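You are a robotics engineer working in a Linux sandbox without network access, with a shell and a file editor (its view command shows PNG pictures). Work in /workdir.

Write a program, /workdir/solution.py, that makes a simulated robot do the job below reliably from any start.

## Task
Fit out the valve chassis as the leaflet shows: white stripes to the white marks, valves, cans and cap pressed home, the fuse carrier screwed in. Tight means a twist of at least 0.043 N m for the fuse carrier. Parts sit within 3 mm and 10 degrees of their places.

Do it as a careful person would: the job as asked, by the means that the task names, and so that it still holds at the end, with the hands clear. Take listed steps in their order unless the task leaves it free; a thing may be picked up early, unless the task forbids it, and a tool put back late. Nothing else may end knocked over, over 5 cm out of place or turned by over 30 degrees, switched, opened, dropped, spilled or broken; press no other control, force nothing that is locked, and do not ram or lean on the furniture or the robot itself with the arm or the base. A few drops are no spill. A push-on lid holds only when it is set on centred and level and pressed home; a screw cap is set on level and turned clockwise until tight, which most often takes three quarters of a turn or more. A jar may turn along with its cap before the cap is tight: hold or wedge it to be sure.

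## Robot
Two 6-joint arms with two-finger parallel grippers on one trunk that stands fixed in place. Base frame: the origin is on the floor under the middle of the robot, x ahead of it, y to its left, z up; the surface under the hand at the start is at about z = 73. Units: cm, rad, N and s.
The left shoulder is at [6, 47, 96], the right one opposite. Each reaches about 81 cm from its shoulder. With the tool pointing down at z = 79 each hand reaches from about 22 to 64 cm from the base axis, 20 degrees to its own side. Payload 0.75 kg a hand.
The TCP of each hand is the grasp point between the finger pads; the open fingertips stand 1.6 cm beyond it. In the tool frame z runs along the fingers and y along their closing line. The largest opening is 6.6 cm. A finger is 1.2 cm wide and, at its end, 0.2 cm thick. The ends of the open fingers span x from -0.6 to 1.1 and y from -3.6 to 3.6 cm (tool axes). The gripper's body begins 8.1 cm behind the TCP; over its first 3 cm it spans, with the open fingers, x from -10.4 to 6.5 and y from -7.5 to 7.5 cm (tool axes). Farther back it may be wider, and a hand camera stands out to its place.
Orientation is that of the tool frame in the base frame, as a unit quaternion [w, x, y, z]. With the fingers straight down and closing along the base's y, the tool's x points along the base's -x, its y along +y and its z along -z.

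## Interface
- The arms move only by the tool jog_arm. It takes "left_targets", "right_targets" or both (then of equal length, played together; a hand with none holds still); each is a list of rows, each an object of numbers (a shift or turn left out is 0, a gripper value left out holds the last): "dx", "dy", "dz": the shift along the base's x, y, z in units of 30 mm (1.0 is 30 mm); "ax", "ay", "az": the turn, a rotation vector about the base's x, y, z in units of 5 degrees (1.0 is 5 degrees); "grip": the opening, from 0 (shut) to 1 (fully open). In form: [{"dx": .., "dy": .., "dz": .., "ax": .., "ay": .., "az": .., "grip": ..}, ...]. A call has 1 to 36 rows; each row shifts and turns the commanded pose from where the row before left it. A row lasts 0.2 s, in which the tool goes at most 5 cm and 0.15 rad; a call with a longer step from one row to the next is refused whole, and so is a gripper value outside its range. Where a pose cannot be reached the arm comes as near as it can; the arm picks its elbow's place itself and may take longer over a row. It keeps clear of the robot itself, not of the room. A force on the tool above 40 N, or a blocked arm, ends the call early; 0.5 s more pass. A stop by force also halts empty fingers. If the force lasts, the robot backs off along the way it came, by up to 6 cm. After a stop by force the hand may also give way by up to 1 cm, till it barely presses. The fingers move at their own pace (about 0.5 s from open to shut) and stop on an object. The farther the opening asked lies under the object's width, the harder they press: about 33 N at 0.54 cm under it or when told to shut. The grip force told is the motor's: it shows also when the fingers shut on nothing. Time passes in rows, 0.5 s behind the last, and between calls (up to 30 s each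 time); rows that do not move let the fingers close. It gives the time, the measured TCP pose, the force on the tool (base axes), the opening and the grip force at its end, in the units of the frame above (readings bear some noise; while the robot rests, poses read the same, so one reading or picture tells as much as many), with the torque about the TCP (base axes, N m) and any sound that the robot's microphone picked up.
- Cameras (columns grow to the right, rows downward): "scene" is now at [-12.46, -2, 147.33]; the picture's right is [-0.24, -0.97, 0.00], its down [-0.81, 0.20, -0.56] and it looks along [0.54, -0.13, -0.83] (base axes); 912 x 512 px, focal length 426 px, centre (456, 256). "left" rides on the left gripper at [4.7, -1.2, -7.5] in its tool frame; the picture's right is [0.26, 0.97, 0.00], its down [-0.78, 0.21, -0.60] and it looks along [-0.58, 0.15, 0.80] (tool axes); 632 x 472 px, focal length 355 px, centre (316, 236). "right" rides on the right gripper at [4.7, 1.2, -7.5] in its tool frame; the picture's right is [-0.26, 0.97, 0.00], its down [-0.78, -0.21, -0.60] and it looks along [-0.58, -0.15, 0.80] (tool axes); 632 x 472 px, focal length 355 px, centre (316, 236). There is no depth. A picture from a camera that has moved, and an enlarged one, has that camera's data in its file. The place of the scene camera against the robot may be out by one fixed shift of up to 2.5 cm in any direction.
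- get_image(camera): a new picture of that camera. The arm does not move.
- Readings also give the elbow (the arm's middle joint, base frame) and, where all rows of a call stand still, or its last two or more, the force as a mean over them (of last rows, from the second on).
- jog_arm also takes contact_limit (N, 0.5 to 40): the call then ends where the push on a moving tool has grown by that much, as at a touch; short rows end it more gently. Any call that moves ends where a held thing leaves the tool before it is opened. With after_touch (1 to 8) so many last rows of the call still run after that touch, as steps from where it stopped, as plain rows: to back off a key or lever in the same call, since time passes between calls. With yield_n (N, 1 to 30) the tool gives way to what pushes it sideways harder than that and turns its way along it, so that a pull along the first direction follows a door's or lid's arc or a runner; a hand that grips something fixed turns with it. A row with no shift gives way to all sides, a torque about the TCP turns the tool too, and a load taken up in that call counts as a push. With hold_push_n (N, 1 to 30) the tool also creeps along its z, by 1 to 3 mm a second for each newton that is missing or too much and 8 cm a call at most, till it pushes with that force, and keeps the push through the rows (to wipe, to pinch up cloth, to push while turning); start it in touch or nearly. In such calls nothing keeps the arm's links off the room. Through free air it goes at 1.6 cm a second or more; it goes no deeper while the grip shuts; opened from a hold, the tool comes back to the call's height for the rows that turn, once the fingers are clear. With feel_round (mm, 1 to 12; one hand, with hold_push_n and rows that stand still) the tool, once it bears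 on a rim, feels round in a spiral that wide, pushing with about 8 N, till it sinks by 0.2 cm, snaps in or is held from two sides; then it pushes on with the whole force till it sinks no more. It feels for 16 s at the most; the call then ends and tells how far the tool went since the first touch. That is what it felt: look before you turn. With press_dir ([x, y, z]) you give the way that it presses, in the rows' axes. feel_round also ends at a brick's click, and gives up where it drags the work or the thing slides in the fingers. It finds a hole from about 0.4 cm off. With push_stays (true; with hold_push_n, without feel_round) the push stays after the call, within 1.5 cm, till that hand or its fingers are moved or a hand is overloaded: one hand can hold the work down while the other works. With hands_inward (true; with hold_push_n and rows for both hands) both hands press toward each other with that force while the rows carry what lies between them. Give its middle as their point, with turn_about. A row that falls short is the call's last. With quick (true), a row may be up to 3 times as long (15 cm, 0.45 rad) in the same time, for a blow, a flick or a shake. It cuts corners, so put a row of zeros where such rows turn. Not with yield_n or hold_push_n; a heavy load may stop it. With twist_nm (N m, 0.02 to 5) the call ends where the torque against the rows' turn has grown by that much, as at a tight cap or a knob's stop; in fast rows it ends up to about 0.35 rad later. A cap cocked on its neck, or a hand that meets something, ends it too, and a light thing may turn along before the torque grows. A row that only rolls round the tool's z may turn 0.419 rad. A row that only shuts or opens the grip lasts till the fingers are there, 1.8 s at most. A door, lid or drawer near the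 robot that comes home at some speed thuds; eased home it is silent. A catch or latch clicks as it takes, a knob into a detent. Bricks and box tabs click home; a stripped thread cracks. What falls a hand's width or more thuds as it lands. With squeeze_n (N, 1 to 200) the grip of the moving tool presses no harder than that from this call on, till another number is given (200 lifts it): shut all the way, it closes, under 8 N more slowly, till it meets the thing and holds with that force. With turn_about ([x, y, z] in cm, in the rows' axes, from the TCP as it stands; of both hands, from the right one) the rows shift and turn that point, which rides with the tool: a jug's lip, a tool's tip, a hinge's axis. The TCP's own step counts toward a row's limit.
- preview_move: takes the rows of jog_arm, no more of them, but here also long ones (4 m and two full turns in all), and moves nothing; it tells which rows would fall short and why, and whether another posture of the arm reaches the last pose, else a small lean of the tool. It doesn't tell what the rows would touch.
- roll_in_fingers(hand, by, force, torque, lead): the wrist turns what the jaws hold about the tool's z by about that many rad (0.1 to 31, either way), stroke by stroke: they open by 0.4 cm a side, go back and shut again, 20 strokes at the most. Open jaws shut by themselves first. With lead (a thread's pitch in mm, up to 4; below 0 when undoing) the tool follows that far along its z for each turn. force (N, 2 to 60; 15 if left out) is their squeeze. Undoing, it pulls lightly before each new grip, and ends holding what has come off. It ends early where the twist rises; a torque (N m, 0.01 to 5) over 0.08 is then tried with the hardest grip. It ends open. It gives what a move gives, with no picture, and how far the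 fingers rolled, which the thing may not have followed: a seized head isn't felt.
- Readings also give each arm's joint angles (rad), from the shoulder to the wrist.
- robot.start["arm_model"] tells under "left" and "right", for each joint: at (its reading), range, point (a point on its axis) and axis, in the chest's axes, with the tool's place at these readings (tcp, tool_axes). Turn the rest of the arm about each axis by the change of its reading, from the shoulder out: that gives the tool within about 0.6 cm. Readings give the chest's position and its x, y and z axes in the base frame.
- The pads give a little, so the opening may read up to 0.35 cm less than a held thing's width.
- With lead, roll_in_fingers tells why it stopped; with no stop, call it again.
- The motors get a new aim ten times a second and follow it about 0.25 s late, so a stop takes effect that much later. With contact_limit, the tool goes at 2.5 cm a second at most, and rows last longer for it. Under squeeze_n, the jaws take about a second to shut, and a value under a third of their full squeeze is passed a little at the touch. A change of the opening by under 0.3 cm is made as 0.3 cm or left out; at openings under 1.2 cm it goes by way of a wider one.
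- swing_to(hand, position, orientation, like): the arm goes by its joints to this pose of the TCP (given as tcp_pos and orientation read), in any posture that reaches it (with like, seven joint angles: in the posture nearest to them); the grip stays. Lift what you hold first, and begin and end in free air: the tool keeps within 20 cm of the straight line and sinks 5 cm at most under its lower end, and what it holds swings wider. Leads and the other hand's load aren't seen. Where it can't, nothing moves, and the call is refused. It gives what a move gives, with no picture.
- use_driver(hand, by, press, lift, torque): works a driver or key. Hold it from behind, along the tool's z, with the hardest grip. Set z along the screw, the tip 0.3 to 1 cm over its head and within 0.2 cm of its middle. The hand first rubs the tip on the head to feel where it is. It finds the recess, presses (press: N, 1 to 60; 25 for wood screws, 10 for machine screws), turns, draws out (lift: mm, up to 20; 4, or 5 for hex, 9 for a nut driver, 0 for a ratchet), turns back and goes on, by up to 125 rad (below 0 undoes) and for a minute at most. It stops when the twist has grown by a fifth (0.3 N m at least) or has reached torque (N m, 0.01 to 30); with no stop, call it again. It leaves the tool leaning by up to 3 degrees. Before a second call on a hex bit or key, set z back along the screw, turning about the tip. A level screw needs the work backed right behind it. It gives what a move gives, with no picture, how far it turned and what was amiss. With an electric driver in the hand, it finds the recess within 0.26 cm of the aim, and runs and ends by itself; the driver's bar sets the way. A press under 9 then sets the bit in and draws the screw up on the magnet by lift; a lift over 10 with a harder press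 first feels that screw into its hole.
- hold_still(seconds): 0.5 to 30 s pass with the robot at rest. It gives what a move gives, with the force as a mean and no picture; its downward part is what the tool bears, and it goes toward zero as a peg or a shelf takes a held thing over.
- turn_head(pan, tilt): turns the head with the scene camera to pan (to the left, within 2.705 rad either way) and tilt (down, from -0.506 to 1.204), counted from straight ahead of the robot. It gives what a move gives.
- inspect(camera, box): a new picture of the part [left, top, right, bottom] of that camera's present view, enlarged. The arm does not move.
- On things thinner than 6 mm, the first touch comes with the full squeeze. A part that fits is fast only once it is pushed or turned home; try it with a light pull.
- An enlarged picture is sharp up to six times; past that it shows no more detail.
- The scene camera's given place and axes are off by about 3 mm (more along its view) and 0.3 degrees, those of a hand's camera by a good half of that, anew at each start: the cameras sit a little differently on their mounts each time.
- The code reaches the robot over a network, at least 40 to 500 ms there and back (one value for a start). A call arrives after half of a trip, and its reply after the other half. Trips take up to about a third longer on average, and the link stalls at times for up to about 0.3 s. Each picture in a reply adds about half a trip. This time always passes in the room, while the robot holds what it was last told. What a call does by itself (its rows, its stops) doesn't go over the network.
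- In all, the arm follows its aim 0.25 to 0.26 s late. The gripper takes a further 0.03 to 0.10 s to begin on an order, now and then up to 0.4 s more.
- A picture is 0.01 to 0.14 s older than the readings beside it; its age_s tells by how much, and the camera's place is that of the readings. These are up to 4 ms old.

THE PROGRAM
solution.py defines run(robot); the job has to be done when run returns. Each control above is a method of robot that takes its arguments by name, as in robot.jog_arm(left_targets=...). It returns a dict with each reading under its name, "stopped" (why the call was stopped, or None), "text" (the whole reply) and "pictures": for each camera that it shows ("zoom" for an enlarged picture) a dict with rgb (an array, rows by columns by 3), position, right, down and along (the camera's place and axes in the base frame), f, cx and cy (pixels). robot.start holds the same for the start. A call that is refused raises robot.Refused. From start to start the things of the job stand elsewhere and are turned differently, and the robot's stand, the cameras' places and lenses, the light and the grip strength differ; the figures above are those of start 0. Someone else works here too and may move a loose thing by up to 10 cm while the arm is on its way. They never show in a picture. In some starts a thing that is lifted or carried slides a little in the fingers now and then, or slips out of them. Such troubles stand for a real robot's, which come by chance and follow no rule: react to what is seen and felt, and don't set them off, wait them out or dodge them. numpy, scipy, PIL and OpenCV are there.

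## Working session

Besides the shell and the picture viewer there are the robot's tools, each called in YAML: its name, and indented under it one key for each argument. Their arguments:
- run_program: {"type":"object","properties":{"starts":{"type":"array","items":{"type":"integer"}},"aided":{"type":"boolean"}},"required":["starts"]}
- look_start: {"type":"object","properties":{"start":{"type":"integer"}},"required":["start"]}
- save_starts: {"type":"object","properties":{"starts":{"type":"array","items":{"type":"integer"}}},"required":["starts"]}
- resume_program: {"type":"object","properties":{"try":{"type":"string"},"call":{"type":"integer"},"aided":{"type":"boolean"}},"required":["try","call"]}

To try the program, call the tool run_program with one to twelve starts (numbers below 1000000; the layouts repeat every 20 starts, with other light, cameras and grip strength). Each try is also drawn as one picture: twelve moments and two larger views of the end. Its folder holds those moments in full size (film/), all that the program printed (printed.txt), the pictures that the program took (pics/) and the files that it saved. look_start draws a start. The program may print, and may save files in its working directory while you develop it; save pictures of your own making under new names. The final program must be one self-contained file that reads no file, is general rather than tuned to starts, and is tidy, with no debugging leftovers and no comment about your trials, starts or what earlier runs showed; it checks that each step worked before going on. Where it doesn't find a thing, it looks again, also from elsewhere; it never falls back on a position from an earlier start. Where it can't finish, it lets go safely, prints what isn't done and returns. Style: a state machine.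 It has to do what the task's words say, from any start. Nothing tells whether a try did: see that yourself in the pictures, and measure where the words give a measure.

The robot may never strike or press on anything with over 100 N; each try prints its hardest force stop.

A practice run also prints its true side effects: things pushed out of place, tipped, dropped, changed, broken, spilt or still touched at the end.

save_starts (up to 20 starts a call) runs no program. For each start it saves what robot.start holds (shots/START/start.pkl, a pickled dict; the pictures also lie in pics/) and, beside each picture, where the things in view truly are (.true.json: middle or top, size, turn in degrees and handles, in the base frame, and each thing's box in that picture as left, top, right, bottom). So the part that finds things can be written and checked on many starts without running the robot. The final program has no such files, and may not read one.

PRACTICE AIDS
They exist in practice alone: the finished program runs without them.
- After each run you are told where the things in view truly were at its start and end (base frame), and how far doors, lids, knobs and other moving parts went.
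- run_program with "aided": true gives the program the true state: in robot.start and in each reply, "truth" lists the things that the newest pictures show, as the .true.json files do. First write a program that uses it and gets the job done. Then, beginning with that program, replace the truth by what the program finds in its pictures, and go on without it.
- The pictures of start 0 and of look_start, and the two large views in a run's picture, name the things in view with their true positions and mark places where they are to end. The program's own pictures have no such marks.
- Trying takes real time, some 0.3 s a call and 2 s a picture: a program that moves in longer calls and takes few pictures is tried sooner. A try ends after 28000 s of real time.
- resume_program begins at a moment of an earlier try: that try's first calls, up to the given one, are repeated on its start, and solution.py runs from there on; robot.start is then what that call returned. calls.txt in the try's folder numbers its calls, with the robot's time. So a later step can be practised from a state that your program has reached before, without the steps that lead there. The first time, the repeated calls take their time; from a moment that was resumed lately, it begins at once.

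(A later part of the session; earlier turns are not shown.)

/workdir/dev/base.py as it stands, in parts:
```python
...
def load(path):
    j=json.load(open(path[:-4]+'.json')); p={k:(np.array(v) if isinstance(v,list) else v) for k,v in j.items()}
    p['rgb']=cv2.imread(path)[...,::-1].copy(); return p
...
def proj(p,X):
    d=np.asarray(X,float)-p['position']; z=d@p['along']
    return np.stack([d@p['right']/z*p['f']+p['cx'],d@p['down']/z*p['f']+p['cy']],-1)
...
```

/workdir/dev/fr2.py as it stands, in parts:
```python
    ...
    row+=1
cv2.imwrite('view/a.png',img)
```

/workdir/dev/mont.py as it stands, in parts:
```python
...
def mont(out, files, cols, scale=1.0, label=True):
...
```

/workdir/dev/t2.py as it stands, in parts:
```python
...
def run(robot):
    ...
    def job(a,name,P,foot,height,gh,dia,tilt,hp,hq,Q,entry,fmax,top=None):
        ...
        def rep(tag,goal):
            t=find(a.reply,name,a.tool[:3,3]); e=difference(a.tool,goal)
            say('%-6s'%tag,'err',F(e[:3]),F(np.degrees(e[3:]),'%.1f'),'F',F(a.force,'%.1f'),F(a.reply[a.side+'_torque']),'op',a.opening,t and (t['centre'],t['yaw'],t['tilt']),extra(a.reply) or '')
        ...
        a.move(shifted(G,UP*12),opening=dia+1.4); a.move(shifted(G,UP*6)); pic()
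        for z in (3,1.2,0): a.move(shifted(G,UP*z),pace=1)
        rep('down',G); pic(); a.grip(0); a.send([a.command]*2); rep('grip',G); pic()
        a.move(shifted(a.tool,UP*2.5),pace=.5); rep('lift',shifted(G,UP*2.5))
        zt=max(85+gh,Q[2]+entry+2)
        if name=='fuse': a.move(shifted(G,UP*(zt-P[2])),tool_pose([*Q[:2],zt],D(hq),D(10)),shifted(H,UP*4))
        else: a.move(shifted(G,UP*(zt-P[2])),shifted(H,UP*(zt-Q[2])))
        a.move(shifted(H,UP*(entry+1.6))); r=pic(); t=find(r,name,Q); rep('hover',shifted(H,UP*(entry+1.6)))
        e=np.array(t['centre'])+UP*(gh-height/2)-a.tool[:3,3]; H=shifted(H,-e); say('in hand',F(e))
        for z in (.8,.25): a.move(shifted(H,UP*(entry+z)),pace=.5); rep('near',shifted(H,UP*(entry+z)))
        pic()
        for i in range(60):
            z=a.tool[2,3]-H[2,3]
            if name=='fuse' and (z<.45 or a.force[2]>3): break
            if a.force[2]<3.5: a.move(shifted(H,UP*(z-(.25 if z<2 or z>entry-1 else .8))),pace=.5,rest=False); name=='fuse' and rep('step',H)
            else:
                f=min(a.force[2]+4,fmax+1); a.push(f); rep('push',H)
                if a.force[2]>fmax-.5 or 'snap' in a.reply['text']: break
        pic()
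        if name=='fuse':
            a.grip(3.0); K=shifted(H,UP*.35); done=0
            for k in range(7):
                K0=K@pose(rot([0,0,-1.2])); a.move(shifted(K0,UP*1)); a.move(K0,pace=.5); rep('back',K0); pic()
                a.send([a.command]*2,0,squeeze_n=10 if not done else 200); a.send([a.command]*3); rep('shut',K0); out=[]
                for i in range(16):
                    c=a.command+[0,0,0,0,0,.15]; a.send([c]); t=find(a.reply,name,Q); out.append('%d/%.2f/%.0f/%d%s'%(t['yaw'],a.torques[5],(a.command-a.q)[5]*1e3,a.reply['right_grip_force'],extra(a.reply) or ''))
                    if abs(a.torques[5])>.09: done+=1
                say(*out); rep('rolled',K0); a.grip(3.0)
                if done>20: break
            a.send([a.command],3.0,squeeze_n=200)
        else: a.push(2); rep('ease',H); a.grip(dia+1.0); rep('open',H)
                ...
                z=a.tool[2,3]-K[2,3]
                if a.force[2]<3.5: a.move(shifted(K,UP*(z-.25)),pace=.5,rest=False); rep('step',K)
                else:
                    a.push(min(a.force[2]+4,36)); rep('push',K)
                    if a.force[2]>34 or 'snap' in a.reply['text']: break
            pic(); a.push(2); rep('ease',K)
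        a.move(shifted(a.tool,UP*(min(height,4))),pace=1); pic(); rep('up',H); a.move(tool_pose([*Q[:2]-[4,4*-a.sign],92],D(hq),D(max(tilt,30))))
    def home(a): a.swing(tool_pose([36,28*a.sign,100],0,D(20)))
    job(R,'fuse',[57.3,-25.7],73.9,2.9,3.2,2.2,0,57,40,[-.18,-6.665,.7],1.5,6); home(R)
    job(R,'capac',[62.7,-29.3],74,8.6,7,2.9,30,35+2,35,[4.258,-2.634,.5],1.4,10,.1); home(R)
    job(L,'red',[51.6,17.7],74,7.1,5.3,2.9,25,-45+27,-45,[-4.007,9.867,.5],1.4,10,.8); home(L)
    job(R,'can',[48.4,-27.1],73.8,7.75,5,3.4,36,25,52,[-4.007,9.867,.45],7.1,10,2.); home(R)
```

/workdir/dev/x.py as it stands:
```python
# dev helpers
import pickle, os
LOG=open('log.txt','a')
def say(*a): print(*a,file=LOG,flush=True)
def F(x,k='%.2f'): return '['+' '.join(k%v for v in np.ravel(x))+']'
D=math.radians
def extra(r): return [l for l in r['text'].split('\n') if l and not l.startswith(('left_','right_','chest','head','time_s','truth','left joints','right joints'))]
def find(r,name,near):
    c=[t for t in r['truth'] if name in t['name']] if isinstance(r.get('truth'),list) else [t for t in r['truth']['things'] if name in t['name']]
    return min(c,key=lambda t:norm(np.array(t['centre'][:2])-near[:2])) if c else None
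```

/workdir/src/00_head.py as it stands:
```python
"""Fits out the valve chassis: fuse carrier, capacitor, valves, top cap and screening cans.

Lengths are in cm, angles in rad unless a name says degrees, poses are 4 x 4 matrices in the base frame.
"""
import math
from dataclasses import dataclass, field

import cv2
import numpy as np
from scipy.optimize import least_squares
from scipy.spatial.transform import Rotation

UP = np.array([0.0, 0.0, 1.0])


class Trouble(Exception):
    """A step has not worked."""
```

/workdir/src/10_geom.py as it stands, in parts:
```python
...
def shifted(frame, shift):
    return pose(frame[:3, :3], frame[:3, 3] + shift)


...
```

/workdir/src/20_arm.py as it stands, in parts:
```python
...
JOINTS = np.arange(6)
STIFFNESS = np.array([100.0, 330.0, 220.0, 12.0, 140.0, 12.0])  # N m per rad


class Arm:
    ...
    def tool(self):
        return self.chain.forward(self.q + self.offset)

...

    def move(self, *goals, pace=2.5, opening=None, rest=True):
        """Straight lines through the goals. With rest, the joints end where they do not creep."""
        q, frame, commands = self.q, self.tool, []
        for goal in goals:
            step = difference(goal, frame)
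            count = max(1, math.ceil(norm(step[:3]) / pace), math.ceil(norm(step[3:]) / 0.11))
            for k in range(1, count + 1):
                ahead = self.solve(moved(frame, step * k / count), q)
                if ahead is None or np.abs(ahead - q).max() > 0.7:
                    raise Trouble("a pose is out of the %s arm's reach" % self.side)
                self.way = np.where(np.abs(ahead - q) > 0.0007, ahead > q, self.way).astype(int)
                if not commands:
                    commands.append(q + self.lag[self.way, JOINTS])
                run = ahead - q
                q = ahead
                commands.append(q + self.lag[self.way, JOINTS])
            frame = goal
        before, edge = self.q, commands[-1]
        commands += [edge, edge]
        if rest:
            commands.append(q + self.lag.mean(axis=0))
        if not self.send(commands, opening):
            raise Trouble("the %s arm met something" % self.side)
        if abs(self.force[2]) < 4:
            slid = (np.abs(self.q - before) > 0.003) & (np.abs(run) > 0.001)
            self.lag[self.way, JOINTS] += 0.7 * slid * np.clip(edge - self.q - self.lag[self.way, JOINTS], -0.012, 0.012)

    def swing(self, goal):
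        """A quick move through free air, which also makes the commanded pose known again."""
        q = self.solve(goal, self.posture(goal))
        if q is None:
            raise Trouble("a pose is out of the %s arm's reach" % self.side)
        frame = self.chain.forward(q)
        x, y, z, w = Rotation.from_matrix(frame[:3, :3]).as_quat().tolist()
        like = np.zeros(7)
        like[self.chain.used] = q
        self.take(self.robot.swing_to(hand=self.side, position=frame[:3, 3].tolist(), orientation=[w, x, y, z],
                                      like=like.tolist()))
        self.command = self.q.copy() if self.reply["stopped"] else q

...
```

```bash
cd /workdir; sed -e 's/\[ *-\?0\.0[0-9] -\?0\.0[0-9] -\?0\.0[0-9]\]/[~0]/g' runs/013_start0/log.txt | grep -v '^near\|^grip\|^lift'
```

```text
===== fuse
down   err [0.12 -0.03 0.13] [0.0 -0.1 -0.0] F [0.3 -0.2 0.9] [~0] op 3.6 ([57.3, -25.7, 75.3], 57.0, 0) 
hover  err [-0.08 -0.15 -0.82] [-0.3 0.5 -0.0] F [1.4 0.4 -1.2] [~0] op 2.01 ([52.0, -9.9, 80.2], 24.0, 1) 
in hand [-0.04 -0.08 -0.23]
step   err [-0.06 -0.06 1.00] [-0.2 -0.1 0.1] F [3.5 2.9 0.1] [~0] op 2.01 ([52.1, -9.7, 79.1], 24.0, 0) 
step   err [-0.07 -0.02 1.00] [-0.1 0.0 0.1] F [-3.5 -2.3 0.6] [~0] op 2.01 ([52.0, -9.7, 79.2], 24.0, 0) 
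step   err [0.06 0.08 1.02] [-0.0 -0.1 0.1] F [-4.0 -3.7 0.1] [~0] op 2.01 ([52.2, -9.6, 79.2], 24.0, 0) 
step   err [0.08 0.17 0.82] [0.2 -0.3 0.2] F [2.5 2.9 0.7] [-0.08 0.15 0.03] op 2.01 ([52.2, -9.5, 79.0], 24.0, 0) 
step   err [-0.02 0.11 0.33] [0.1 -0.2 0.2] F [5.9 4.7 -1.9] [~0] op 2.01 ([52.1, -9.6, 78.5], 24.0, 0) 
back   err [-0.11 -0.07 -0.37] [-0.2 0.2 0.3] F [5.0 4.0 -0.1] [~0] op 3.01 ([52.1, -9.6, 78.5], 24.0, 0) 
shut   err [-0.03 -0.03 0.16] [-0.1 0.1 0.2] F [-1.8 -1.6 -0.1] [~0] op 2.11 ([52.1, -9.6, 78.6], 24.0, 0) 
16/-0.02/1/7 8/0.02/11/7 -1/-0.02/3/7 -9/0.01/8/6 -18/0.02/11/8 -27/-0.01/4/7 -35/-0.02/6/7 -43/0.01/9/7 -52/0.01/4/8 -60/0.01/9/7 -69/-0.03/2/9 -77/0.01/4/9 -86/-0.03/4/9 -94/-0.04/9/8 -102/-0.01/7/9 -111/-0.04/4/9
rolled err [-0.16 0.07 0.07] [-0.3 -0.4 -136.9] F [-3.2 -3.0 -0.7] [0.11 -0.08 0.03] op 2.08 ([52.1, -9.6, 78.4], -111.0, 0) 
back   err [0.24 0.25 0.73] [0.6 -0.8 0.1] F [-0.9 -1.1 -0.4] [~0] op 2.98 ([52.1, -9.6, 78.4], -111.0, 0) 
shut   err [0.11 0.15 0.63] [0.3 -0.6 0.1] F [-0.3 -0.2 0.6] [~0] op 0.0 ([52.1, -9.6, 78.4], -99.0, 0) 
-99/-0.01/9/9 -99/-0.02/11/9 -99/-0.00/4/9 -99/0.00/8/10 -103/0.00/12/9 -103/-0.02/10/9 -103/-0.01/9/9 -103/0.01/9/9 -103/0.00/9/9 -103/-0.01/8/9 -104/-0.00/3/9 -104/-0.02/6/9 -104/0.02/6/10 -105/-0.01/8/9 -105/-0.04/3/9 -105/0.01/3/10
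rolled err [0.22 0.09 0.67] [0.8 -0.1 -137.3] F [1.3 0.5 0.3] [-0.13 0.04 -0.01] op 0.0 ([52.1, -9.6, 78.4], -105.0, 0) 
back   err [0.19 0.14 0.57] [0.3 -0.4 0.0] F [2.6 1.1 0.4] [~0] op 3.0 ([52.1, -9.6, 78.4], -105.0, 0) 
shut   err [-0.14 0.22 -0.09] [0.0 -0.0 0.3] F [-3.5 -2.0 -0.9] [~0] op 2.06 ([52.1, -9.6, 78.4], -116.0, 0) 
-124/0.02/10/9 -133/-0.04/5/9 -142/0.00/8/9 -150/0.03/6/9 -159/-0.03/6/9 -167/0.00/6/9 -176/-0.04/6/9 176/-0.02/8/8 167/0.00/4/9 158/-0.01/6/9 150/0.01/5/9 141/-0.03/7/9 133/0.01/8/9 124/-0.02/3/9 115/-0.04/5/9 107/-0.02/3/8
rolled err [0.07 -0.04 -0.13] [-0.1 -0.4 -137.3] F [0.2 0.8 2.3] [~0] op 2.07 ([52.1, -9.6, 78.4], 107.0, 0) 
back   err [0.36 0.29 0.86] [0.7 -0.9 0.0] F [1.3 1.2 0.8] [~0] op 2.96 ([52.1, -9.6, 78.4], 107.0, 0) 
shut   err [0.31 0.26 0.53] [0.6 -0.8 0.1] F [3.5 2.8 5.2] [~0] op 0.0 ([52.1, -9.6, 78.4], 107.0, 0) 
99/0.01/10/0 96/-0.02/8/0 94/-0.03/1/0 91/-0.00/4/0 87/-0.00/10/0 87/-0.04/6/0 86/-0.02/9/0 85/-0.01/11/0 85/0.01/4/0 83/0.03/9/0 80/0.01/9/0 78/-0.01/4/0 78/0.00/7/0 70/0.02/2/0 70/0.01/3/0 70/-0.01/12/0
rolled err [0.26 0.20 0.61] [1.1 0.2 -136.8] F [0.8 1.2 0.3] [~0] op 0.0 ([52.1, -9.6, 78.4], 70.0, 0) 
back   err [0.40 0.25 0.60] [0.6 -0.8 0.1] F [2.1 1.2 1.1] [~0] op 3.0 ([52.1, -9.6, 78.4], 70.0, 0) 
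shut   err [0.38 0.29 0.68] [0.5 -0.6 0.1] F [0.7 0.5 0.7] [~0] op 0.0 ([52.1, -9.6, 78.4], 70.0, 0) 
70/0.01/5/26 70/-0.01/10/25 66/0.01/11/26 63/0.01/10/25 60/0.01/8/26 59/-0.00/11/25 56/-0.05/8/25 56/-0.01/9/26 54/-0.00/4/25 54/-0.01/6/26 54/-0.03/9/26 53/0.01/7/26 53/0.03/4/25 53/-0.01/10/25 53/-0.02/10/26 53/-0.01/5/26
rolled err [0.47 0.24 0.61] [1.5 0.3 -137.3] F [1.3 2.1 0.4] [~0] op 0.0 ([52.1, -9.6, 78.4], 53.0, 0) 
back   err [0.46 0.22 0.57] [0.7 -0.5 0.1] F [-0.1 -0.7 0.1] [~0] op 3.0 ([52.1, -9.6, 78.4], 62.0, 0) 
shut   err [0.39 0.21 0.58] [0.5 -0.5 -0.1] F [-3.7 -2.8 0.1] [~0] op 0.0 ([52.1, -9.6, 78.4], 69.0, 0) 
69/-0.01/6/12 64/0.01/8/12 62/-0.02/13/12 60/0.02/4/12 59/-0.01/6/12 59/0.02/10/12 55/0.01/4/11 52/-0.03/4/12 52/-0.04/8/12 47/-0.01/7/12 47/0.00/4/12 39/-0.04/8/12 31/-0.01/5/12 25/-0.01/10/12 25/-0.01/9/11 23/-0.00/2/12
rolled err [0.45 0.23 0.75] [1.5 -0.0 -137.4] F [-4.7 -3.0 0.1] [~0] op 0.0 ([52.1, -9.6, 78.3], 23.0, 0) 
back   err [0.52 0.29 0.56] [0.9 -1.1 0.1] F [5.3 4.0 5.6] [-0.10 0.14 0.00] op 2.98 ([52.1, -9.6, 78.3], 27.0, 0) 
shut   err [0.37 0.36 0.64] [0.5 -0.5 0.1] F [-1.6 -1.2 0.1] [~0] op 0.0 ([52.1, -9.6, 78.4], 41.0, 0) 
36/-0.01/7/18 28/0.01/11/18 21/-0.05/9/18 17/-0.05/9/18 9/-0.03/12/18 6/-0.05/12/18 -2/-0.03/9/18 -3/0.05/10/19 -5/0.02/5/18 -8/-0.01/15/19 -8/-0.01/12/18 -17/-0.01/8/18 -19/-0.02/8/18 -20/-0.01/6/18 -20/-0.04/4/18 -20/-0.00/8/18
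rolled err [0.45 0.24 0.52] [1.7 -0.1 -137.0] F [2.9 1.0 6.8] [0.01 0.14 0.01] op 0.0 ([52.1, -9.6, 78.3], -20.0, 0) 
up     err [0.66 0.33 3.85] [1.3 -1.2 -68.3] F [0.5 0.3 0.1] [~0] op 3.0 ([52.1, -9.6, 78.3], -11.0, 0) 
===== capac
down   err [~0] [-0.1 -0.1 0.3] F [0.9 0.7 -0.8] [~0] op 4.3 ([62.8, -29.3, 78.3], -88.0, 0) 
hover  err [-0.16 -0.08 -0.27] [-0.3 0.3 -0.1] F [-1.4 -2.0 -0.9] [~0] op 2.74 ([56.5, -5.7, 83.3], -90.0, 1) 
in hand [0.10 0.01 -0.13]
push   err [-0.07 0.03 0.14] [0.0 -0.1 0.5] F [-1.6 -1.6 6.4] [-0.06 -0.10 0.02] op 2.74 ([56.6, -5.6, 80.9], -89.0, 1) 
push   err [-0.05 0.03 0.15] [0.1 -0.1 0.3] F [-0.6 -0.3 11.7] [~0] op 2.74 ([56.5, -5.6, 80.9], -90.0, 1) 
ease   err [-0.03 0.04 0.17] [0.0 -0.2 0.3] F [-1.6 -1.4 4.0] [~0] op 2.74 ([56.6, -5.6, 80.9], -90.0, 0) 
open   err [~0] [-0.2 -0.1 0.3] F [-1.9 -1.6 1.0] [~0] op 3.94 ([56.5, -5.6, 80.9], -90.0, 0) 
step   err [0.03 -0.03 0.70] [0.0 -0.1 0.1] F [-2.3 -1.6 0.3] [~0] op 0.0 ([56.5, -5.6, 80.9], -90.0, 0) 
step   err [0.03 -0.02 0.65] [0.0 -0.1 0.1] F [-1.9 -1.1 0.8] [~0] op 0.0 ([56.5, -5.6, 80.9], -90.0, 0) 
step   err [-0.05 -0.01 0.38] [-0.1 0.1 0.0] F [-1.8 -1.6 0.5] [~0] op 0.0 ([56.5, -5.6, 80.9], -90.0, 0) 
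step   err [-0.03 0.02 0.27] [-0.1 0.1 0.0] F [-0.2 -0.3 1.2] [~0] op 0.0 ([56.5, -5.6, 80.9], -90.0, 0) 
step   err [-0.04 -0.00 0.19] [-0.1 0.1 0.0] F [-0.9 -0.8 0.7] [~0] op 0.0 ([56.5, -5.6, 80.9], -90.0, 0) 
step   err [~0] [-0.2 0.2 0.0] F [-0.8 -1.2 1.3] [~0] op 0.0 ([56.5, -5.6, 80.9], -90.0, 0) 
step   err [~0] [-0.1 0.1 0.1] F [-0.2 -0.4 0.7] [~0] op 0.0 ([56.5, -5.6, 80.9], -90.0, 0) 
step   err [0.02 0.09 -0.15] [-0.0 -0.0 0.1] F [-0.4 -0.0 0.5] [~0] op 0.0 ([56.5, -5.6, 80.9], -90.0, 0) 
step   err [0.08 0.14 -0.21] [0.2 -0.2 0.1] F [-1.1 -0.8 0.4] [~0] op 0.0 ([56.5, -5.6, 80.9], -90.0, 0) 
step   err [0.17 0.19 -0.19] [0.6 -0.8 0.3] F [4.1 3.3 -0.2] [~0] op 0.0 ([56.5, -5.6, 80.9], -90.0, 0) 
step   err [0.07 0.05 -0.19] [0.1 -0.1 0.0] F [-2.3 -1.6 1.5] [~0] op 0.0 ([56.5, -5.7, 81.0], -89.0, 2) 
step   err [0.16 0.14 -0.21] [0.5 -0.5 0.1] F [0.2 0.2 2.6] [0.11 -0.05 0.01] op 0.0 ([56.6, -5.6, 80.9], -90.0, 1) 
step   err [0.21 0.12 -0.22] [0.5 -0.6 0.2] F [0.7 1.0 3.4] [~0] op 0.0 ([56.6, -5.6, 80.9], -90.0, 1) 
step   err [0.19 0.13 -0.23] [0.6 -0.5 0.2] F [-1.0 -0.9 4.4] [~0] op 0.0 ([56.6, -5.6, 80.9], -90.0, 1) 
push   err [0.09 0.05 -0.24] [0.2 -0.1 0.0] F [-1.2 -1.2 7.0] [~0] op 0.0 ([56.5, -5.6, 80.9], -90.0, 0) 
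push   err [0.09 0.11 -0.27] [0.4 -0.2 0.1] F [1.0 0.8 12.6] [~0] op 0.0 ([56.5, -5.6, 80.9], -90.0, 0) 
push   err [0.08 0.12 -0.27] [0.7 -0.1 0.0] F [0.6 0.1 15.8] [~0] op 0.0 ([56.5, -5.5, 80.9], -90.0, 0) 
push   err [0.01 0.11 -0.29] [0.6 0.0 0.2] F [0.2 -0.2 20.0] [~0] op 0.0 ([56.5, -5.6, 80.9], -90.0, 1) 
push   err [0.06 0.04 -0.38] [0.9 0.2 0.2] F [4.5 3.1 19.6] [~0] op 0.0 ([56.5, -5.6, 80.8], -90.0, 0) ['heard: snap']
ease   err [0.10 0.06 -0.33] [0.7 0.1 0.1] F [-4.3 -3.1 3.6] [~0] op 0.0 ([56.5, -5.6, 80.8], -90.0, 0) 
up     err [0.10 -0.10 6.56] [0.4 0.1 0.2] F [2.4 2.6 -0.2] [~0] op 0.0 ([56.5, -5.6, 80.8], -90.0, 0) 
===== red
down   err [~0] [0.0 0.1 0.1] F [-1.7 0.8 -0.3] [~0] op 4.3 ([51.6, 17.7, 77.6], -63.0, 0) 
hover  err [-0.03 -0.09 0.16] [-0.1 -0.2 0.0] F [0.5 0.0 -1.3] [~0] op 2.44 ([48.2, 6.9, 83.2], -90.0, 0) 
in hand [-0.06 0.12 -0.01]
push   err [0.08 -0.01 0.12] [-0.1 -0.4 -0.0] F [-0.5 0.1 13.5] [0.13 0.14 0.02] op 2.44 ([48.3, 6.8, 80.2], -90.0, 0) 
ease   err [0.02 0.01 0.15] [0.2 -0.2 -0.2] F [-1.1 1.2 1.1] [~0] op 2.44 ([48.3, 6.8, 80.2], -90.0, 0) 
open   err [0.05 0.05 0.15] [0.3 -0.3 0.0] F [-1.3 1.2 0.1] [~0] op 3.94 ([48.3, 6.8, 80.2], -91.0, 0) 
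step   err [0.00 0.00 0.53] [-0.0 -0.0 -0.2] F [-0.3 0.3 0.8] [~0] op 0.88 ([48.3, 6.8, 80.2], -91.0, 0) 
step   err [0.03 -0.02 0.30] [-0.0 -0.0 -0.2] F [-0.1 0.7 0.7] [~0] op 0.88 ([48.3, 6.8, 80.2], -91.0, 0) 
step   err [0.07 -0.05 0.22] [-0.2 -0.2 -0.2] F [-1.0 0.8 2.3] [~0] op 0.88 ([48.3, 6.8, 80.2], -91.0, 1) 
step   err [0.09 -0.07 0.22] [-0.2 -0.3 -0.2] F [-0.3 0.0 2.9] [~0] op 0.88 ([48.4, 6.8, 80.2], -91.0, 1) 
step   err [0.09 -0.07 0.18] [-0.2 -0.2 -0.2] F [-1.1 0.6 3.8] [~0] op 0.87 ([48.4, 6.8, 80.2], -91.0, 0) 
push   err [0.05 -0.09 0.14] [-0.2 -0.2 -0.1] F [0.0 -0.1 8.6] [~0] op 0.87 ([48.3, 6.8, 80.2], -90.0, 0) 
push   err [-0.01 -0.05 0.14] [-0.1 0.1 0.1] F [-0.4 0.7 12.7] [~0] op 0.87 ([48.3, 6.8, 80.2], -91.0, 1) 
push   err [-0.01 -0.05 0.13] [-0.1 -0.3 0.3] F [0.9 -1.1 16.6] [~0] op 0.88 ([48.3, 6.8, 80.2], -90.0, 1) 
push   err [-0.03 -0.05 0.12] [-0.0 -0.3 -0.0] F [-0.3 -0.6 19.3] [-0.03 0.11 0.01] op 0.88 ([48.3, 6.8, 80.2], -91.0, 1) 
push   err [~0] [0.2 -0.7 0.1] F [3.1 -2.2 21.7] [-0.02 0.17 0.00] op 0.89 ([48.3, 6.8, 80.1], -91.0, 0) ['heard: snap']
ease   err [~0] [0.7 -0.9 -0.0] F [-3.5 2.2 5.2] [~0] op 0.9 ([48.3, 6.8, 80.1], -91.0, 0) 
up     err [-0.11 0.05 7.54] [0.8 -0.8 -0.1] F [0.3 0.4 -0.7] [~0] op 0.88 ([48.3, 6.8, 80.1], -91.0, 0) 
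===== can
down   err [0.13 -0.12 -0.03] [-0.1 0.1 0.1] F [0.6 0.2 0.0] [~0] op 4.76 ([48.5, -27.1, 77.7], 57.0, 0) 
hover  err [-0.16 0.11 -0.55] [-0.3 0.1 0.1] F [0.5 0.6 -0.2] [~0] op 3.31 ([48.1, 6.8, 88.4], 84.0, 2) 
in hand [-0.03 -0.17 -0.08]
push   err [-0.14 -0.15 1.85] [-1.3 -0.0 0.7] F [-0.3 0.5 3.6] [0.09 -0.12 -0.02] op 3.31 ([48.2, 6.7, 82.2], 85.0, 1) 
push   err [-0.26 -0.29 1.38] [-1.4 0.3 0.5] F [3.2 3.6 2.2] [0.01 -0.12 -0.02] op 3.31 ([48.1, 6.6, 81.7], 86.0, 5) 
push   err [~0] [0.4 -0.0 -0.1] F [1.5 1.7 12.0] [0.07 -0.11 0.03] op 3.3 ([48.3, 6.9, 80.4], 86.0, 1) 
ease   err [~0] [0.4 -0.1 -0.1] F [-1.7 -2.5 0.6] [-0.15 0.13 0.01] op 3.3 ([48.4, 6.9, 80.4], 86.0, 1) 
open   err [0.00 0.03 0.10] [0.3 -0.0 -0.1] F [-1.8 -2.6 0.5] [~0] op 4.4 ([48.3, 6.8, 80.4], 86.0, 0) 
step   err [-0.23 0.07 0.73] [-0.0 0.3 0.1] F [0.3 0.4 1.1] [~0] op 2.0 ([48.3, 6.8, 80.4], 86.0, 0) 
step   err [-0.08 0.20 0.52] [0.4 -0.2 0.1] F [-1.0 -1.1 0.7] [~0] op 2.0 ([48.3, 6.8, 80.4], 86.0, 0) 
step   err [-0.28 0.07 0.22] [-0.2 0.4 -0.0] F [-2.4 -3.0 -0.1] [~0] op 2.0 ([48.3, 6.8, 80.4], 86.0, 0) 
step   err [-0.17 0.26 0.20] [0.1 -0.2 0.5] F [-0.2 -0.4 0.7] [~0] op 2.0 ([48.3, 6.8, 80.4], 86.0, 0) 
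step   err [-0.20 0.24 0.02] [0.2 0.2 0.1] F [-1.0 -1.4 0.4] [~0] op 2.0 ([48.3, 6.8, 80.4], 86.0, 0) 
step   err [-0.18 0.25 -0.07] [0.3 0.1 -0.0] F [0.4 0.8 0.7] [~0] op 2.0 ([48.3, 6.8, 80.4], 86.0, 0) 
step   err [-0.15 0.29 -0.12] [0.3 0.0 0.0] F [0.0 -0.1 1.1] [~0] op 2.0 ([48.3, 6.8, 80.4], 86.0, 0) 
step   err [-0.18 0.31 -0.10] [0.5 0.0 0.1] F [3.4 4.1 -0.6] [~0] op 2.0 ([48.3, 6.8, 80.4], 86.0, 0) 
step   err [-0.25 0.28 -0.16] [0.2 -0.1 0.4] F [-1.5 -0.6 5.2] [~0] op 2.0 ([48.3, 6.8, 80.4], 86.0, 0) 
push   err [-0.26 0.34 -0.17] [0.5 -0.0 0.2] F [1.5 1.2 9.2] [~0] op 2.0 ([48.3, 6.8, 80.4], 86.0, 0) 
push   err [-0.28 0.31 -0.20] [0.7 -0.1 0.2] F [1.3 1.1 12.7] [~0] op 2.0 ([48.2, 6.8, 80.4], 86.0, 0) 
push   err [-0.30 0.24 -0.19] [0.5 0.0 0.2] F [0.6 0.6 15.5] [0.06 -0.17 -0.01] op 2.0 ([48.2, 6.8, 80.4], 86.0, 1) 
push   err [-0.31 0.27 -0.20] [0.5 -0.1 0.8] F [1.8 2.5 18.5] [~0] op 2.0 ([48.2, 6.8, 80.4], 87.0, 1) 
push   err [-0.31 0.25 -0.19] [0.2 -0.1 0.8] F [-1.1 -1.6 19.8] [0.09 -0.12 0.00] op 2.0 ([48.2, 6.8, 80.4], 87.0, 1) 
push   err [-0.29 0.29 -0.28] [0.5 -0.3 0.8] F [2.9 4.4 22.7] [0.18 -0.23 0.05] op 2.0 ([48.3, 6.8, 80.3], 87.0, 1) ['heard: snap']
ease   err [-0.21 0.29 -0.23] [0.9 -0.1 0.9] F [-2.4 -4.1 2.7] [~0] op 2.0 ([48.3, 6.8, 80.3], 87.0, 0) 
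up     err [-0.61 -0.03 8.25] [1.2 0.1 0.9] F [2.9 3.3 0.3] [~0] op 2.0 ([48.3, 6.8, 80.3], 87.0, 0) 
```

```bash
cd /workdir/src; python3 - <<'E'
s=open('20_arm.py').read()
old=s[s.index("        if abs(self.force[2]) < 4:"):s.index("    def swing")]
new='''        if learn and abs(self.force[2]) < 4:
            self.learn_lag(q, np.abs(self.q - before) > 0.003, np.abs(run) > 0.0007)

    def learn_lag(self, goal, slid, driven):
        """Corrects the lag of joints that were driven to the end and overshot or fell short."""
        miss = np.clip(goal - self.q, -0.012, 0.012)
        short = miss * (2 * self.way - 1) > 0.002
        self.lag[self.way, JOINTS] += 0.65 * miss * ((slid & driven) | short)
        other = self.lag[self.way, JOINTS] + np.where(self.way, -1, 1) * np.clip(self.lag[1] - self.lag[0], *LAG_BAND)
        self.lag[1 - self.way, JOINTS] = other

'''
s=s.replace(old,new).replace("opening=None, rest=True)","opening=None, rest=True, learn=True)")
s=s.replace("# N m per rad\n","# N m per rad\nLAG_BAND = np.array([[1, 20, 8, 1, 2, 1], [8, 42, 24, 10, 14, 8]]) / 1000  # least and most play of the joints\n")
open('20_arm.py','w').write(s)
s=open('/workdir/dev/t2.py').read()
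s=s[:s.index("    job(R,'capac'")].replace("73.9,2.9,3.2,2.2","73.9,2.9,2.8,2.2").replace("e=np.array(t['centre'])+UP*(gh-height/2)-a.tool[:3,3];","e=(np.array(t['centre'])-a.tool[:3,3])*[1,1,0];").replace("K=shifted(H,UP*.35)","K=shifted(H,UP*.15)").replace("range(7)","range(9)").replace("rep('back',K0);","rep('back',K0); say(F(a.lag*1e3,'%.0f'),F(a.q));")
open('/workdir/dev/t2.py','w').write(s)
E
cat 00_head.py 10_geom.py 20_arm.py 30_plan.py ../dev/x.py ../dev/t2.py > ../solution.py
```

```text
(no output)
```

run_program:
  starts: [0]
  aided: true

```text
start 0: the program ran to its end; ended at 248 s after 188 calls; force stops 0; side effects: none; picture: runs/014_start0/film.png
truly, at the start (base frame, cm): fuse carrier middle [57.3, -25.7, 75.3], turned 57.0 degrees; black valve middle [64.6, 18.2, 79.2], turned -103.0 degrees; green valve middle [61.2, 24.1, 78.4], turned -43.0 degrees; plug-in capacitor middle [62.7, -29.3, 78.3], turned -88.0 degrees; white top cap middle [61.3, 30.1, 73.8], turned 121.0 degrees; red valve middle [51.6, 17.7, 77.6], turned -63.0 degrees; red valve middle [54.6, 23.8, 77.6], turned -128.0 degrees; red valve middle [58.1, 18.0, 77.6], turned -78.0 degrees; screening can middle [48.4, -27.1, 77.7], turned 57.0 degrees; screening can middle [54.0, -30.8, 77.7], turned 57.0 degrees; screening can middle [59.6, -34.4, 77.7], turned 57.0 degrees; brown valve middle [51.8, -22.2, 78.1], turned -153.0 degrees; small valve stand middle [55.6, -28.2, 74.2], turned -123.0 degrees; valve chassis middle [52.3, -3.0, 76.7], turned -90.0 degrees; valve stand middle [58.0, 21.0, 74.2], turned -88.0 degrees
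truly, at the end (base frame, cm): fuse carrier middle [52.0, -9.6, 78.2], turned 39.0 degrees; black valve middle [64.6, 18.2, 79.2], turned -103.0 degrees; green valve middle [61.2, 24.1, 78.4], turned -43.0 degrees; plug-in capacitor middle [62.7, -29.3, 78.3], turned -88.0 degrees; white top cap middle [61.3, 30.1, 73.8], turned 121.0 degrees; red valve middle [51.6, 17.7, 77.6], turned -63.0 degrees; red valve middle [54.6, 23.8, 77.6], turned -128.0 degrees; red valve middle [58.1, 18.0, 77.6], turned -78.0 degrees; screening can middle [48.4, -27.1, 77.7], turned 57.0 degrees; screening can middle [54.0, -30.8, 77.7], turned 57.0 degrees; screening can middle [59.6, -34.4, 77.7], turned 57.0 degrees; brown valve middle [51.8, -22.2, 78.1], turned -153.0 degrees; small valve stand middle [55.6, -28.2, 74.2], turned -123.0 degrees; valve stand middle [58.0, 21.0, 74.2], turned -88.0 degrees; valve chassis middle [52.3, -3.0, 76.7], turned -90.0 degrees; scrap tray middle [51.8, 49.0, 74.2], turned -90.0 degrees
```

```bash
cd /workdir; sed -e 's/\[ *-\?0\.0[0-9] -\?0\.0[0-9] -\?0\.0[0-9]\]/[~0]/g' runs/014_start0/log.txt | grep -v '^grip\|^lift'
```

```text
===== fuse
down   err [-0.11 -0.08 -0.19] [-0.1 0.2 -0.0] F [-1.6 -0.9 -0.7] [~0] op 3.6 ([57.3, -25.7, 75.3], 57.0, 0) 
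hover  err [-0.12 -0.02 -0.21] [-0.2 0.2 -0.1] F [-1.3 -1.8 -0.6] [~0] op 2.05 ([52.1, -9.7, 81.1], 40.0, 0) 
in hand [0.10 -0.01 -0.00]
near   err [-0.08 -0.10 -0.38] [-0.2 0.1 -0.0] F [2.3 1.8 -0.9] [-0.05 0.11 -0.01] op 2.05 ([52.0, -9.7, 80.1], 40.0, 0) 
near   err [~0] [0.0 -0.1 -0.0] F [-1.0 -1.3 -0.7] [~0] op 2.05 ([52.1, -9.7, 80.1], 40.0, 0) 
step   err [0.08 0.04 2.02] [0.2 -0.3 -0.0] F [-4.1 -3.3 0.2] [~0] op 2.05 ([52.2, -9.6, 80.2], 40.0, 0) 
step   err [0.11 0.07 2.02] [0.2 -0.3 -0.0] F [0.6 0.6 0.8] [~0] op 2.05 ([52.2, -9.6, 80.2], 40.0, 0) 
step   err [-0.16 -0.14 1.36] [-0.3 0.7 -0.0] F [-3.6 -2.8 0.2] [~0] op 2.05 ([52.0, -9.8, 79.6], 40.0, 1) 
step   err [-0.03 -0.06 0.85] [-0.1 0.1 0.1] F [2.4 1.7 -1.0] [~0] op 2.05 ([52.1, -9.7, 79.1], 40.0, 0) 
step   err [0.05 -0.02 0.94] [-0.0 -0.1 -0.0] F [-2.9 -2.0 0.8] [~0] op 2.05 ([52.2, -9.6, 79.2], 40.0, 0) 
step   err [0.05 0.03 0.68] [0.1 -0.2 0.0] F [1.2 1.3 0.8] [-0.10 0.05 0.02] op 2.05 ([52.2, -9.6, 78.9], 40.0, 0) 
step   err [0.04 0.01 0.54] [-0.0 -0.0 -0.0] F [-1.8 -1.3 0.5] [-0.12 0.08 0.00] op 2.05 ([52.2, -9.6, 78.8], 40.0, 0) 
step   err [-0.05 0.02 0.26] [-0.0 0.1 -0.0] F [4.2 2.9 -2.0] [-0.04 0.11 0.03] op 2.05 ([52.1, -9.6, 78.5], 39.0, 0) 
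back   err [0.08 0.10 0.16] [0.4 -0.4 0.2] F [1.0 1.9 0.2] [~0] op 3.05 ([52.1, -9.6, 78.5], 39.0, 0) 
[-2 -31 -30 -3 6 -2 2 -3 -7 4 9 5] [0.66 1.10 0.60 0.05 1.44 -1.20]
shut   err [0.02 0.03 0.13] [0.2 -0.3 -0.1] F [2.3 2.4 0.7] [~0] op 2.08 ([52.1, -9.6, 78.5], 39.0, 0) 
30/-0.04/8/8 21/-0.00/7/9 13/-0.01/6/8 4/-0.01/10/8 -5/-0.02/10/8 -14/0.01/8/8 -23/-0.05/8/8 -32/-0.02/6/8 -40/-0.02/9/8 -49/-0.01/4/9 -58/-0.02/6/8 -67/-0.02/2/8 -75/-0.03/11/8 -84/-0.02/5/8 -93/0.03/2/8 -101/-0.04/6/8
rolled err [-0.09 0.13 0.10] [0.3 -0.1 -137.1] F [1.3 1.4 0.1] [~0] op 2.07 ([52.1, -9.6, 78.4], -101.0, 0) 
back   err [-0.08 0.05 -0.15] [-0.0 -0.0 0.0] F [2.6 2.4 -0.7] [~0] op 2.97 ([52.1, -9.6, 78.4], -101.0, 0) 
[-2 -31 -43 -3 10 -3 2 -3 -19 4 15 5] [0.66 1.11 0.60 0.04 1.44 -1.19]
shut   err [0.05 -0.10 -0.13] [-0.1 -0.1 -0.1] F [1.9 1.4 -0.0] [~0] op 2.1 ([52.1, -9.6, 78.4], -106.0, 0) 
-114/-0.02/5/8 -123/0.03/5/9 -131/-0.02/6/9 -140/-0.04/5/8 -149/-0.04/8/8 -157/0.00/6/8 -166/-0.05/4/8 -175/-0.01/4/8 177/-0.00/11/8 168/-0.04/8/8 160/-0.01/9/8 151/-0.03/9/8 142/-0.01/11/8 134/-0.03/12/8 125/-0.06/11/9 116/-0.01/5/8
rolled err [-0.17 0.18 -0.19] [-0.3 -0.0 -137.1] F [1.2 2.7 0.3] [-0.04 0.17 0.02] op 2.1 ([52.1, -9.6, 78.4], 116.0, 0) 
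back   err [0.10 0.18 0.31] [0.4 -0.5 0.2] F [0.3 -0.1 -0.3] [~0] op 3.0 ([52.1, -9.6, 78.4], 116.0, 0) 
[-2 -31 -53 -3 16 -2 2 2 -29 4 23 5] [0.66 1.10 0.59 0.04 1.44 -1.20]
shut   err [-0.01 0.10 0.35] [0.1 -0.2 0.2] F [-3.6 -2.6 -0.1] [~0] op 2.1 ([52.1, -9.6, 78.4], 116.0, 0) 
107/0.02/8/8 99/-0.04/8/8 90/0.01/6/7 82/-0.04/7/8 73/-0.01/5/8 65/0.02/10/8 56/-0.03/5/7 48/-0.04/10/9 39/0.00/4/9 31/-0.01/8/9 23/0.02/6/9 14/0.01/10/9 6/-0.01/8/9 -2/-0.01/11/9 -11/0.00/11/9 -20/0.02/6/9
rolled err [0.03 0.12 0.30] [0.5 0.1 -137.2] F [0.6 -0.3 -0.1] [-0.13 0.03 -0.02] op 2.08 ([52.1, -9.6, 78.3], -20.0, 0) 
back   err [0.04 -0.14 -0.18] [-0.2 0.1 0.1] F [-0.7 -1.2 -0.1] [~0] op 2.98 ([52.1, -9.6, 78.3], -19.0, 0) 
[-2 -31 -53 -1 15 1 2 -1 -29 4 23 6] [0.66 1.11 0.59 0.04 1.45 -1.20]
shut   err [0.08 -0.16 -0.37] [0.0 0.0 -0.0] F [5.8 4.3 -0.2] [~0] op 2.07 ([52.1, -9.6, 78.3], -20.0, 0) 
-29/0.01/10/8 -38/0.02/12/9 -46/-0.02/14/8 -55/-0.02/10/8 -64/-0.04/12/8 -72/-0.03/12/8 -81/-0.03/7/8 -90/-0.04/10/9 -98/0.02/13/9 -107/-0.05/10/8 -115/-0.03/9/8 -124/-0.09/13/9 -133/-0.03/9/8 -141/-0.02/11/9 -150/0.01/14/8 -158/0.01/16/8
rolled err [-0.23 0.21 -0.31] [-0.3 -0.1 -136.5] F [1.7 0.7 0.7] [-0.15 0.14 0.00] op 2.07 ([52.1, -9.6, 78.2], -158.0, 0) 
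back   err [0.12 0.06 0.43] [0.2 -0.5 0.1] F [-2.8 -2.3 -0.5] [~0] op 2.97 ([52.1, -9.6, 78.2], -159.0, 0) 
[-2 -31 -52 -1 17 2 2 5 -31 4 23 6] [0.66 1.10 0.59 0.04 1.45 -1.20]
shut   err [-0.02 0.10 0.43] [0.2 -0.2 0.2] F [-4.8 -3.2 0.1] [~0] op 2.11 ([52.1, -9.6, 78.2], -162.0, 0) 
-170/-0.02/6/9 -179/-0.07/10/9 173/0.00/8/9 164/0.03/8/8 155/-0.03/9/8 147/-0.04/9/8 138/-0.03/9/9 130/-0.04/9/8 121/0.02/7/9 113/-0.01/9/9 105/-0.02/12/8 96/-0.01/12/9 87/-0.00/5/8 79/-0.01/10/8 70/-0.00/8/8 62/-0.02/15/9
rolled err [0.01 0.09 0.39] [0.0 -0.1 -136.8] F [-2.5 -1.2 0.0] [~0] op 2.11 ([52.1, -9.6, 78.2], 62.0, 0) 
back   err [-0.17 -0.03 -0.31] [-0.2 0.3 0.0] F [1.1 0.5 -0.7] [~0] op 3.01 ([52.1, -9.6, 78.2], 62.0, 0) 
[-2 -23 -52 -1 18 3 2 4 -39 4 23 6] [0.66 1.11 0.60 0.04 1.45 -1.19]
shut   err [-0.00 0.00 -0.27] [0.0 -0.0 -0.1] F [-1.2 -0.9 -2.9] [~0] op 2.07 ([52.1, -9.6, 78.2], 62.0, 0) 
55/-0.03/15/9 46/-0.06/18/9 39/-0.16/23/9 39/-0.18/33/9 39/-0.18/27/10 39/-0.11/20/9 39/-0.19/25/8 39/-0.21/25/10 39/-0.14/26/9 39/-0.17/29/9 39/-0.14/28/9 39/-0.18/26/10 39/-0.07/17/9 39/-0.15/26/9 39/-0.22/34/10 39/-0.13/18/9
rolled err [-0.27 0.24 -0.07] [-0.5 0.1 -136.5] F [-5.2 -3.2 -3.3] [-0.01 -0.03 0.13] op 2.08 ([52.1, -9.6, 78.2], 39.0, 0) 
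back   err [~0] [-0.3 0.3 0.0] F [-0.4 -1.0 0.1] [~0] op 2.97 ([52.1, -9.6, 78.2], 39.0, 0) 
[-2 -24 -51 -1 10 5 2 -2 -27 4 22 6] [0.66 1.12 0.57 0.04 1.46 -1.19]
shut   err [~0] [-0.2 0.1 0.1] F [3.0 2.3 0.5] [-0.07 0.14 0.02] op 2.01 ([52.0, -9.6, 78.2], 39.0, 0) 
39/-0.43/57/33 39/-0.33/38/33 39/-0.31/43/33 39/-0.58/69/32 39/-0.35/50/32 39/-0.27/37/32 39/-0.48/56/33 39/-0.42/55/33 39/-0.31/42/33 39/-0.31/42/33 39/-0.55/67/33 39/-0.38/51/33 39/-0.25/30/33 39/-0.46/59/33 39/-0.40/54/32 39/-0.25/40/33
rolled err [0.07 0.06 0.11] [0.1 -0.3 -135.5] F [-3.6 -3.3 0.2] [0.06 -0.05 0.25] op 2.04 ([52.0, -9.6, 78.2], 39.0, 0) 
up     err [0.13 0.06 3.01] [-0.1 -0.5 -68.5] F [0.9 1.3 -0.9] [~0] op 3.04 ([52.0, -9.6, 78.2], 39.0, 0) 
```

```bash
cd /workdir; python3 - <<'E'
import sys; sys.path.insert(0,'dev')
from base import *; from mont import mont
ims=[]
for s in range(20):
    p=load(f'shots/{s}/pics/000_scene.png')
    y,x=np.meshgrid(np.arange(45,-45,-.19),np.arange(82,28,-.19))
    uv=proj(p,np.stack([x,y,x*0+75.5],-1)).astype(np.float32)
    im=cv2.remap(p['rgb'][...,::-1],uv[...,0],uv[...,1],cv2.INTER_CUBIC); cv2.putText(im,str(s),(3,15),0,.6,(0,255,255),2); ims.append(im)
mont('view/a.png',ims,4)
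E
```

```text
(no output)
```

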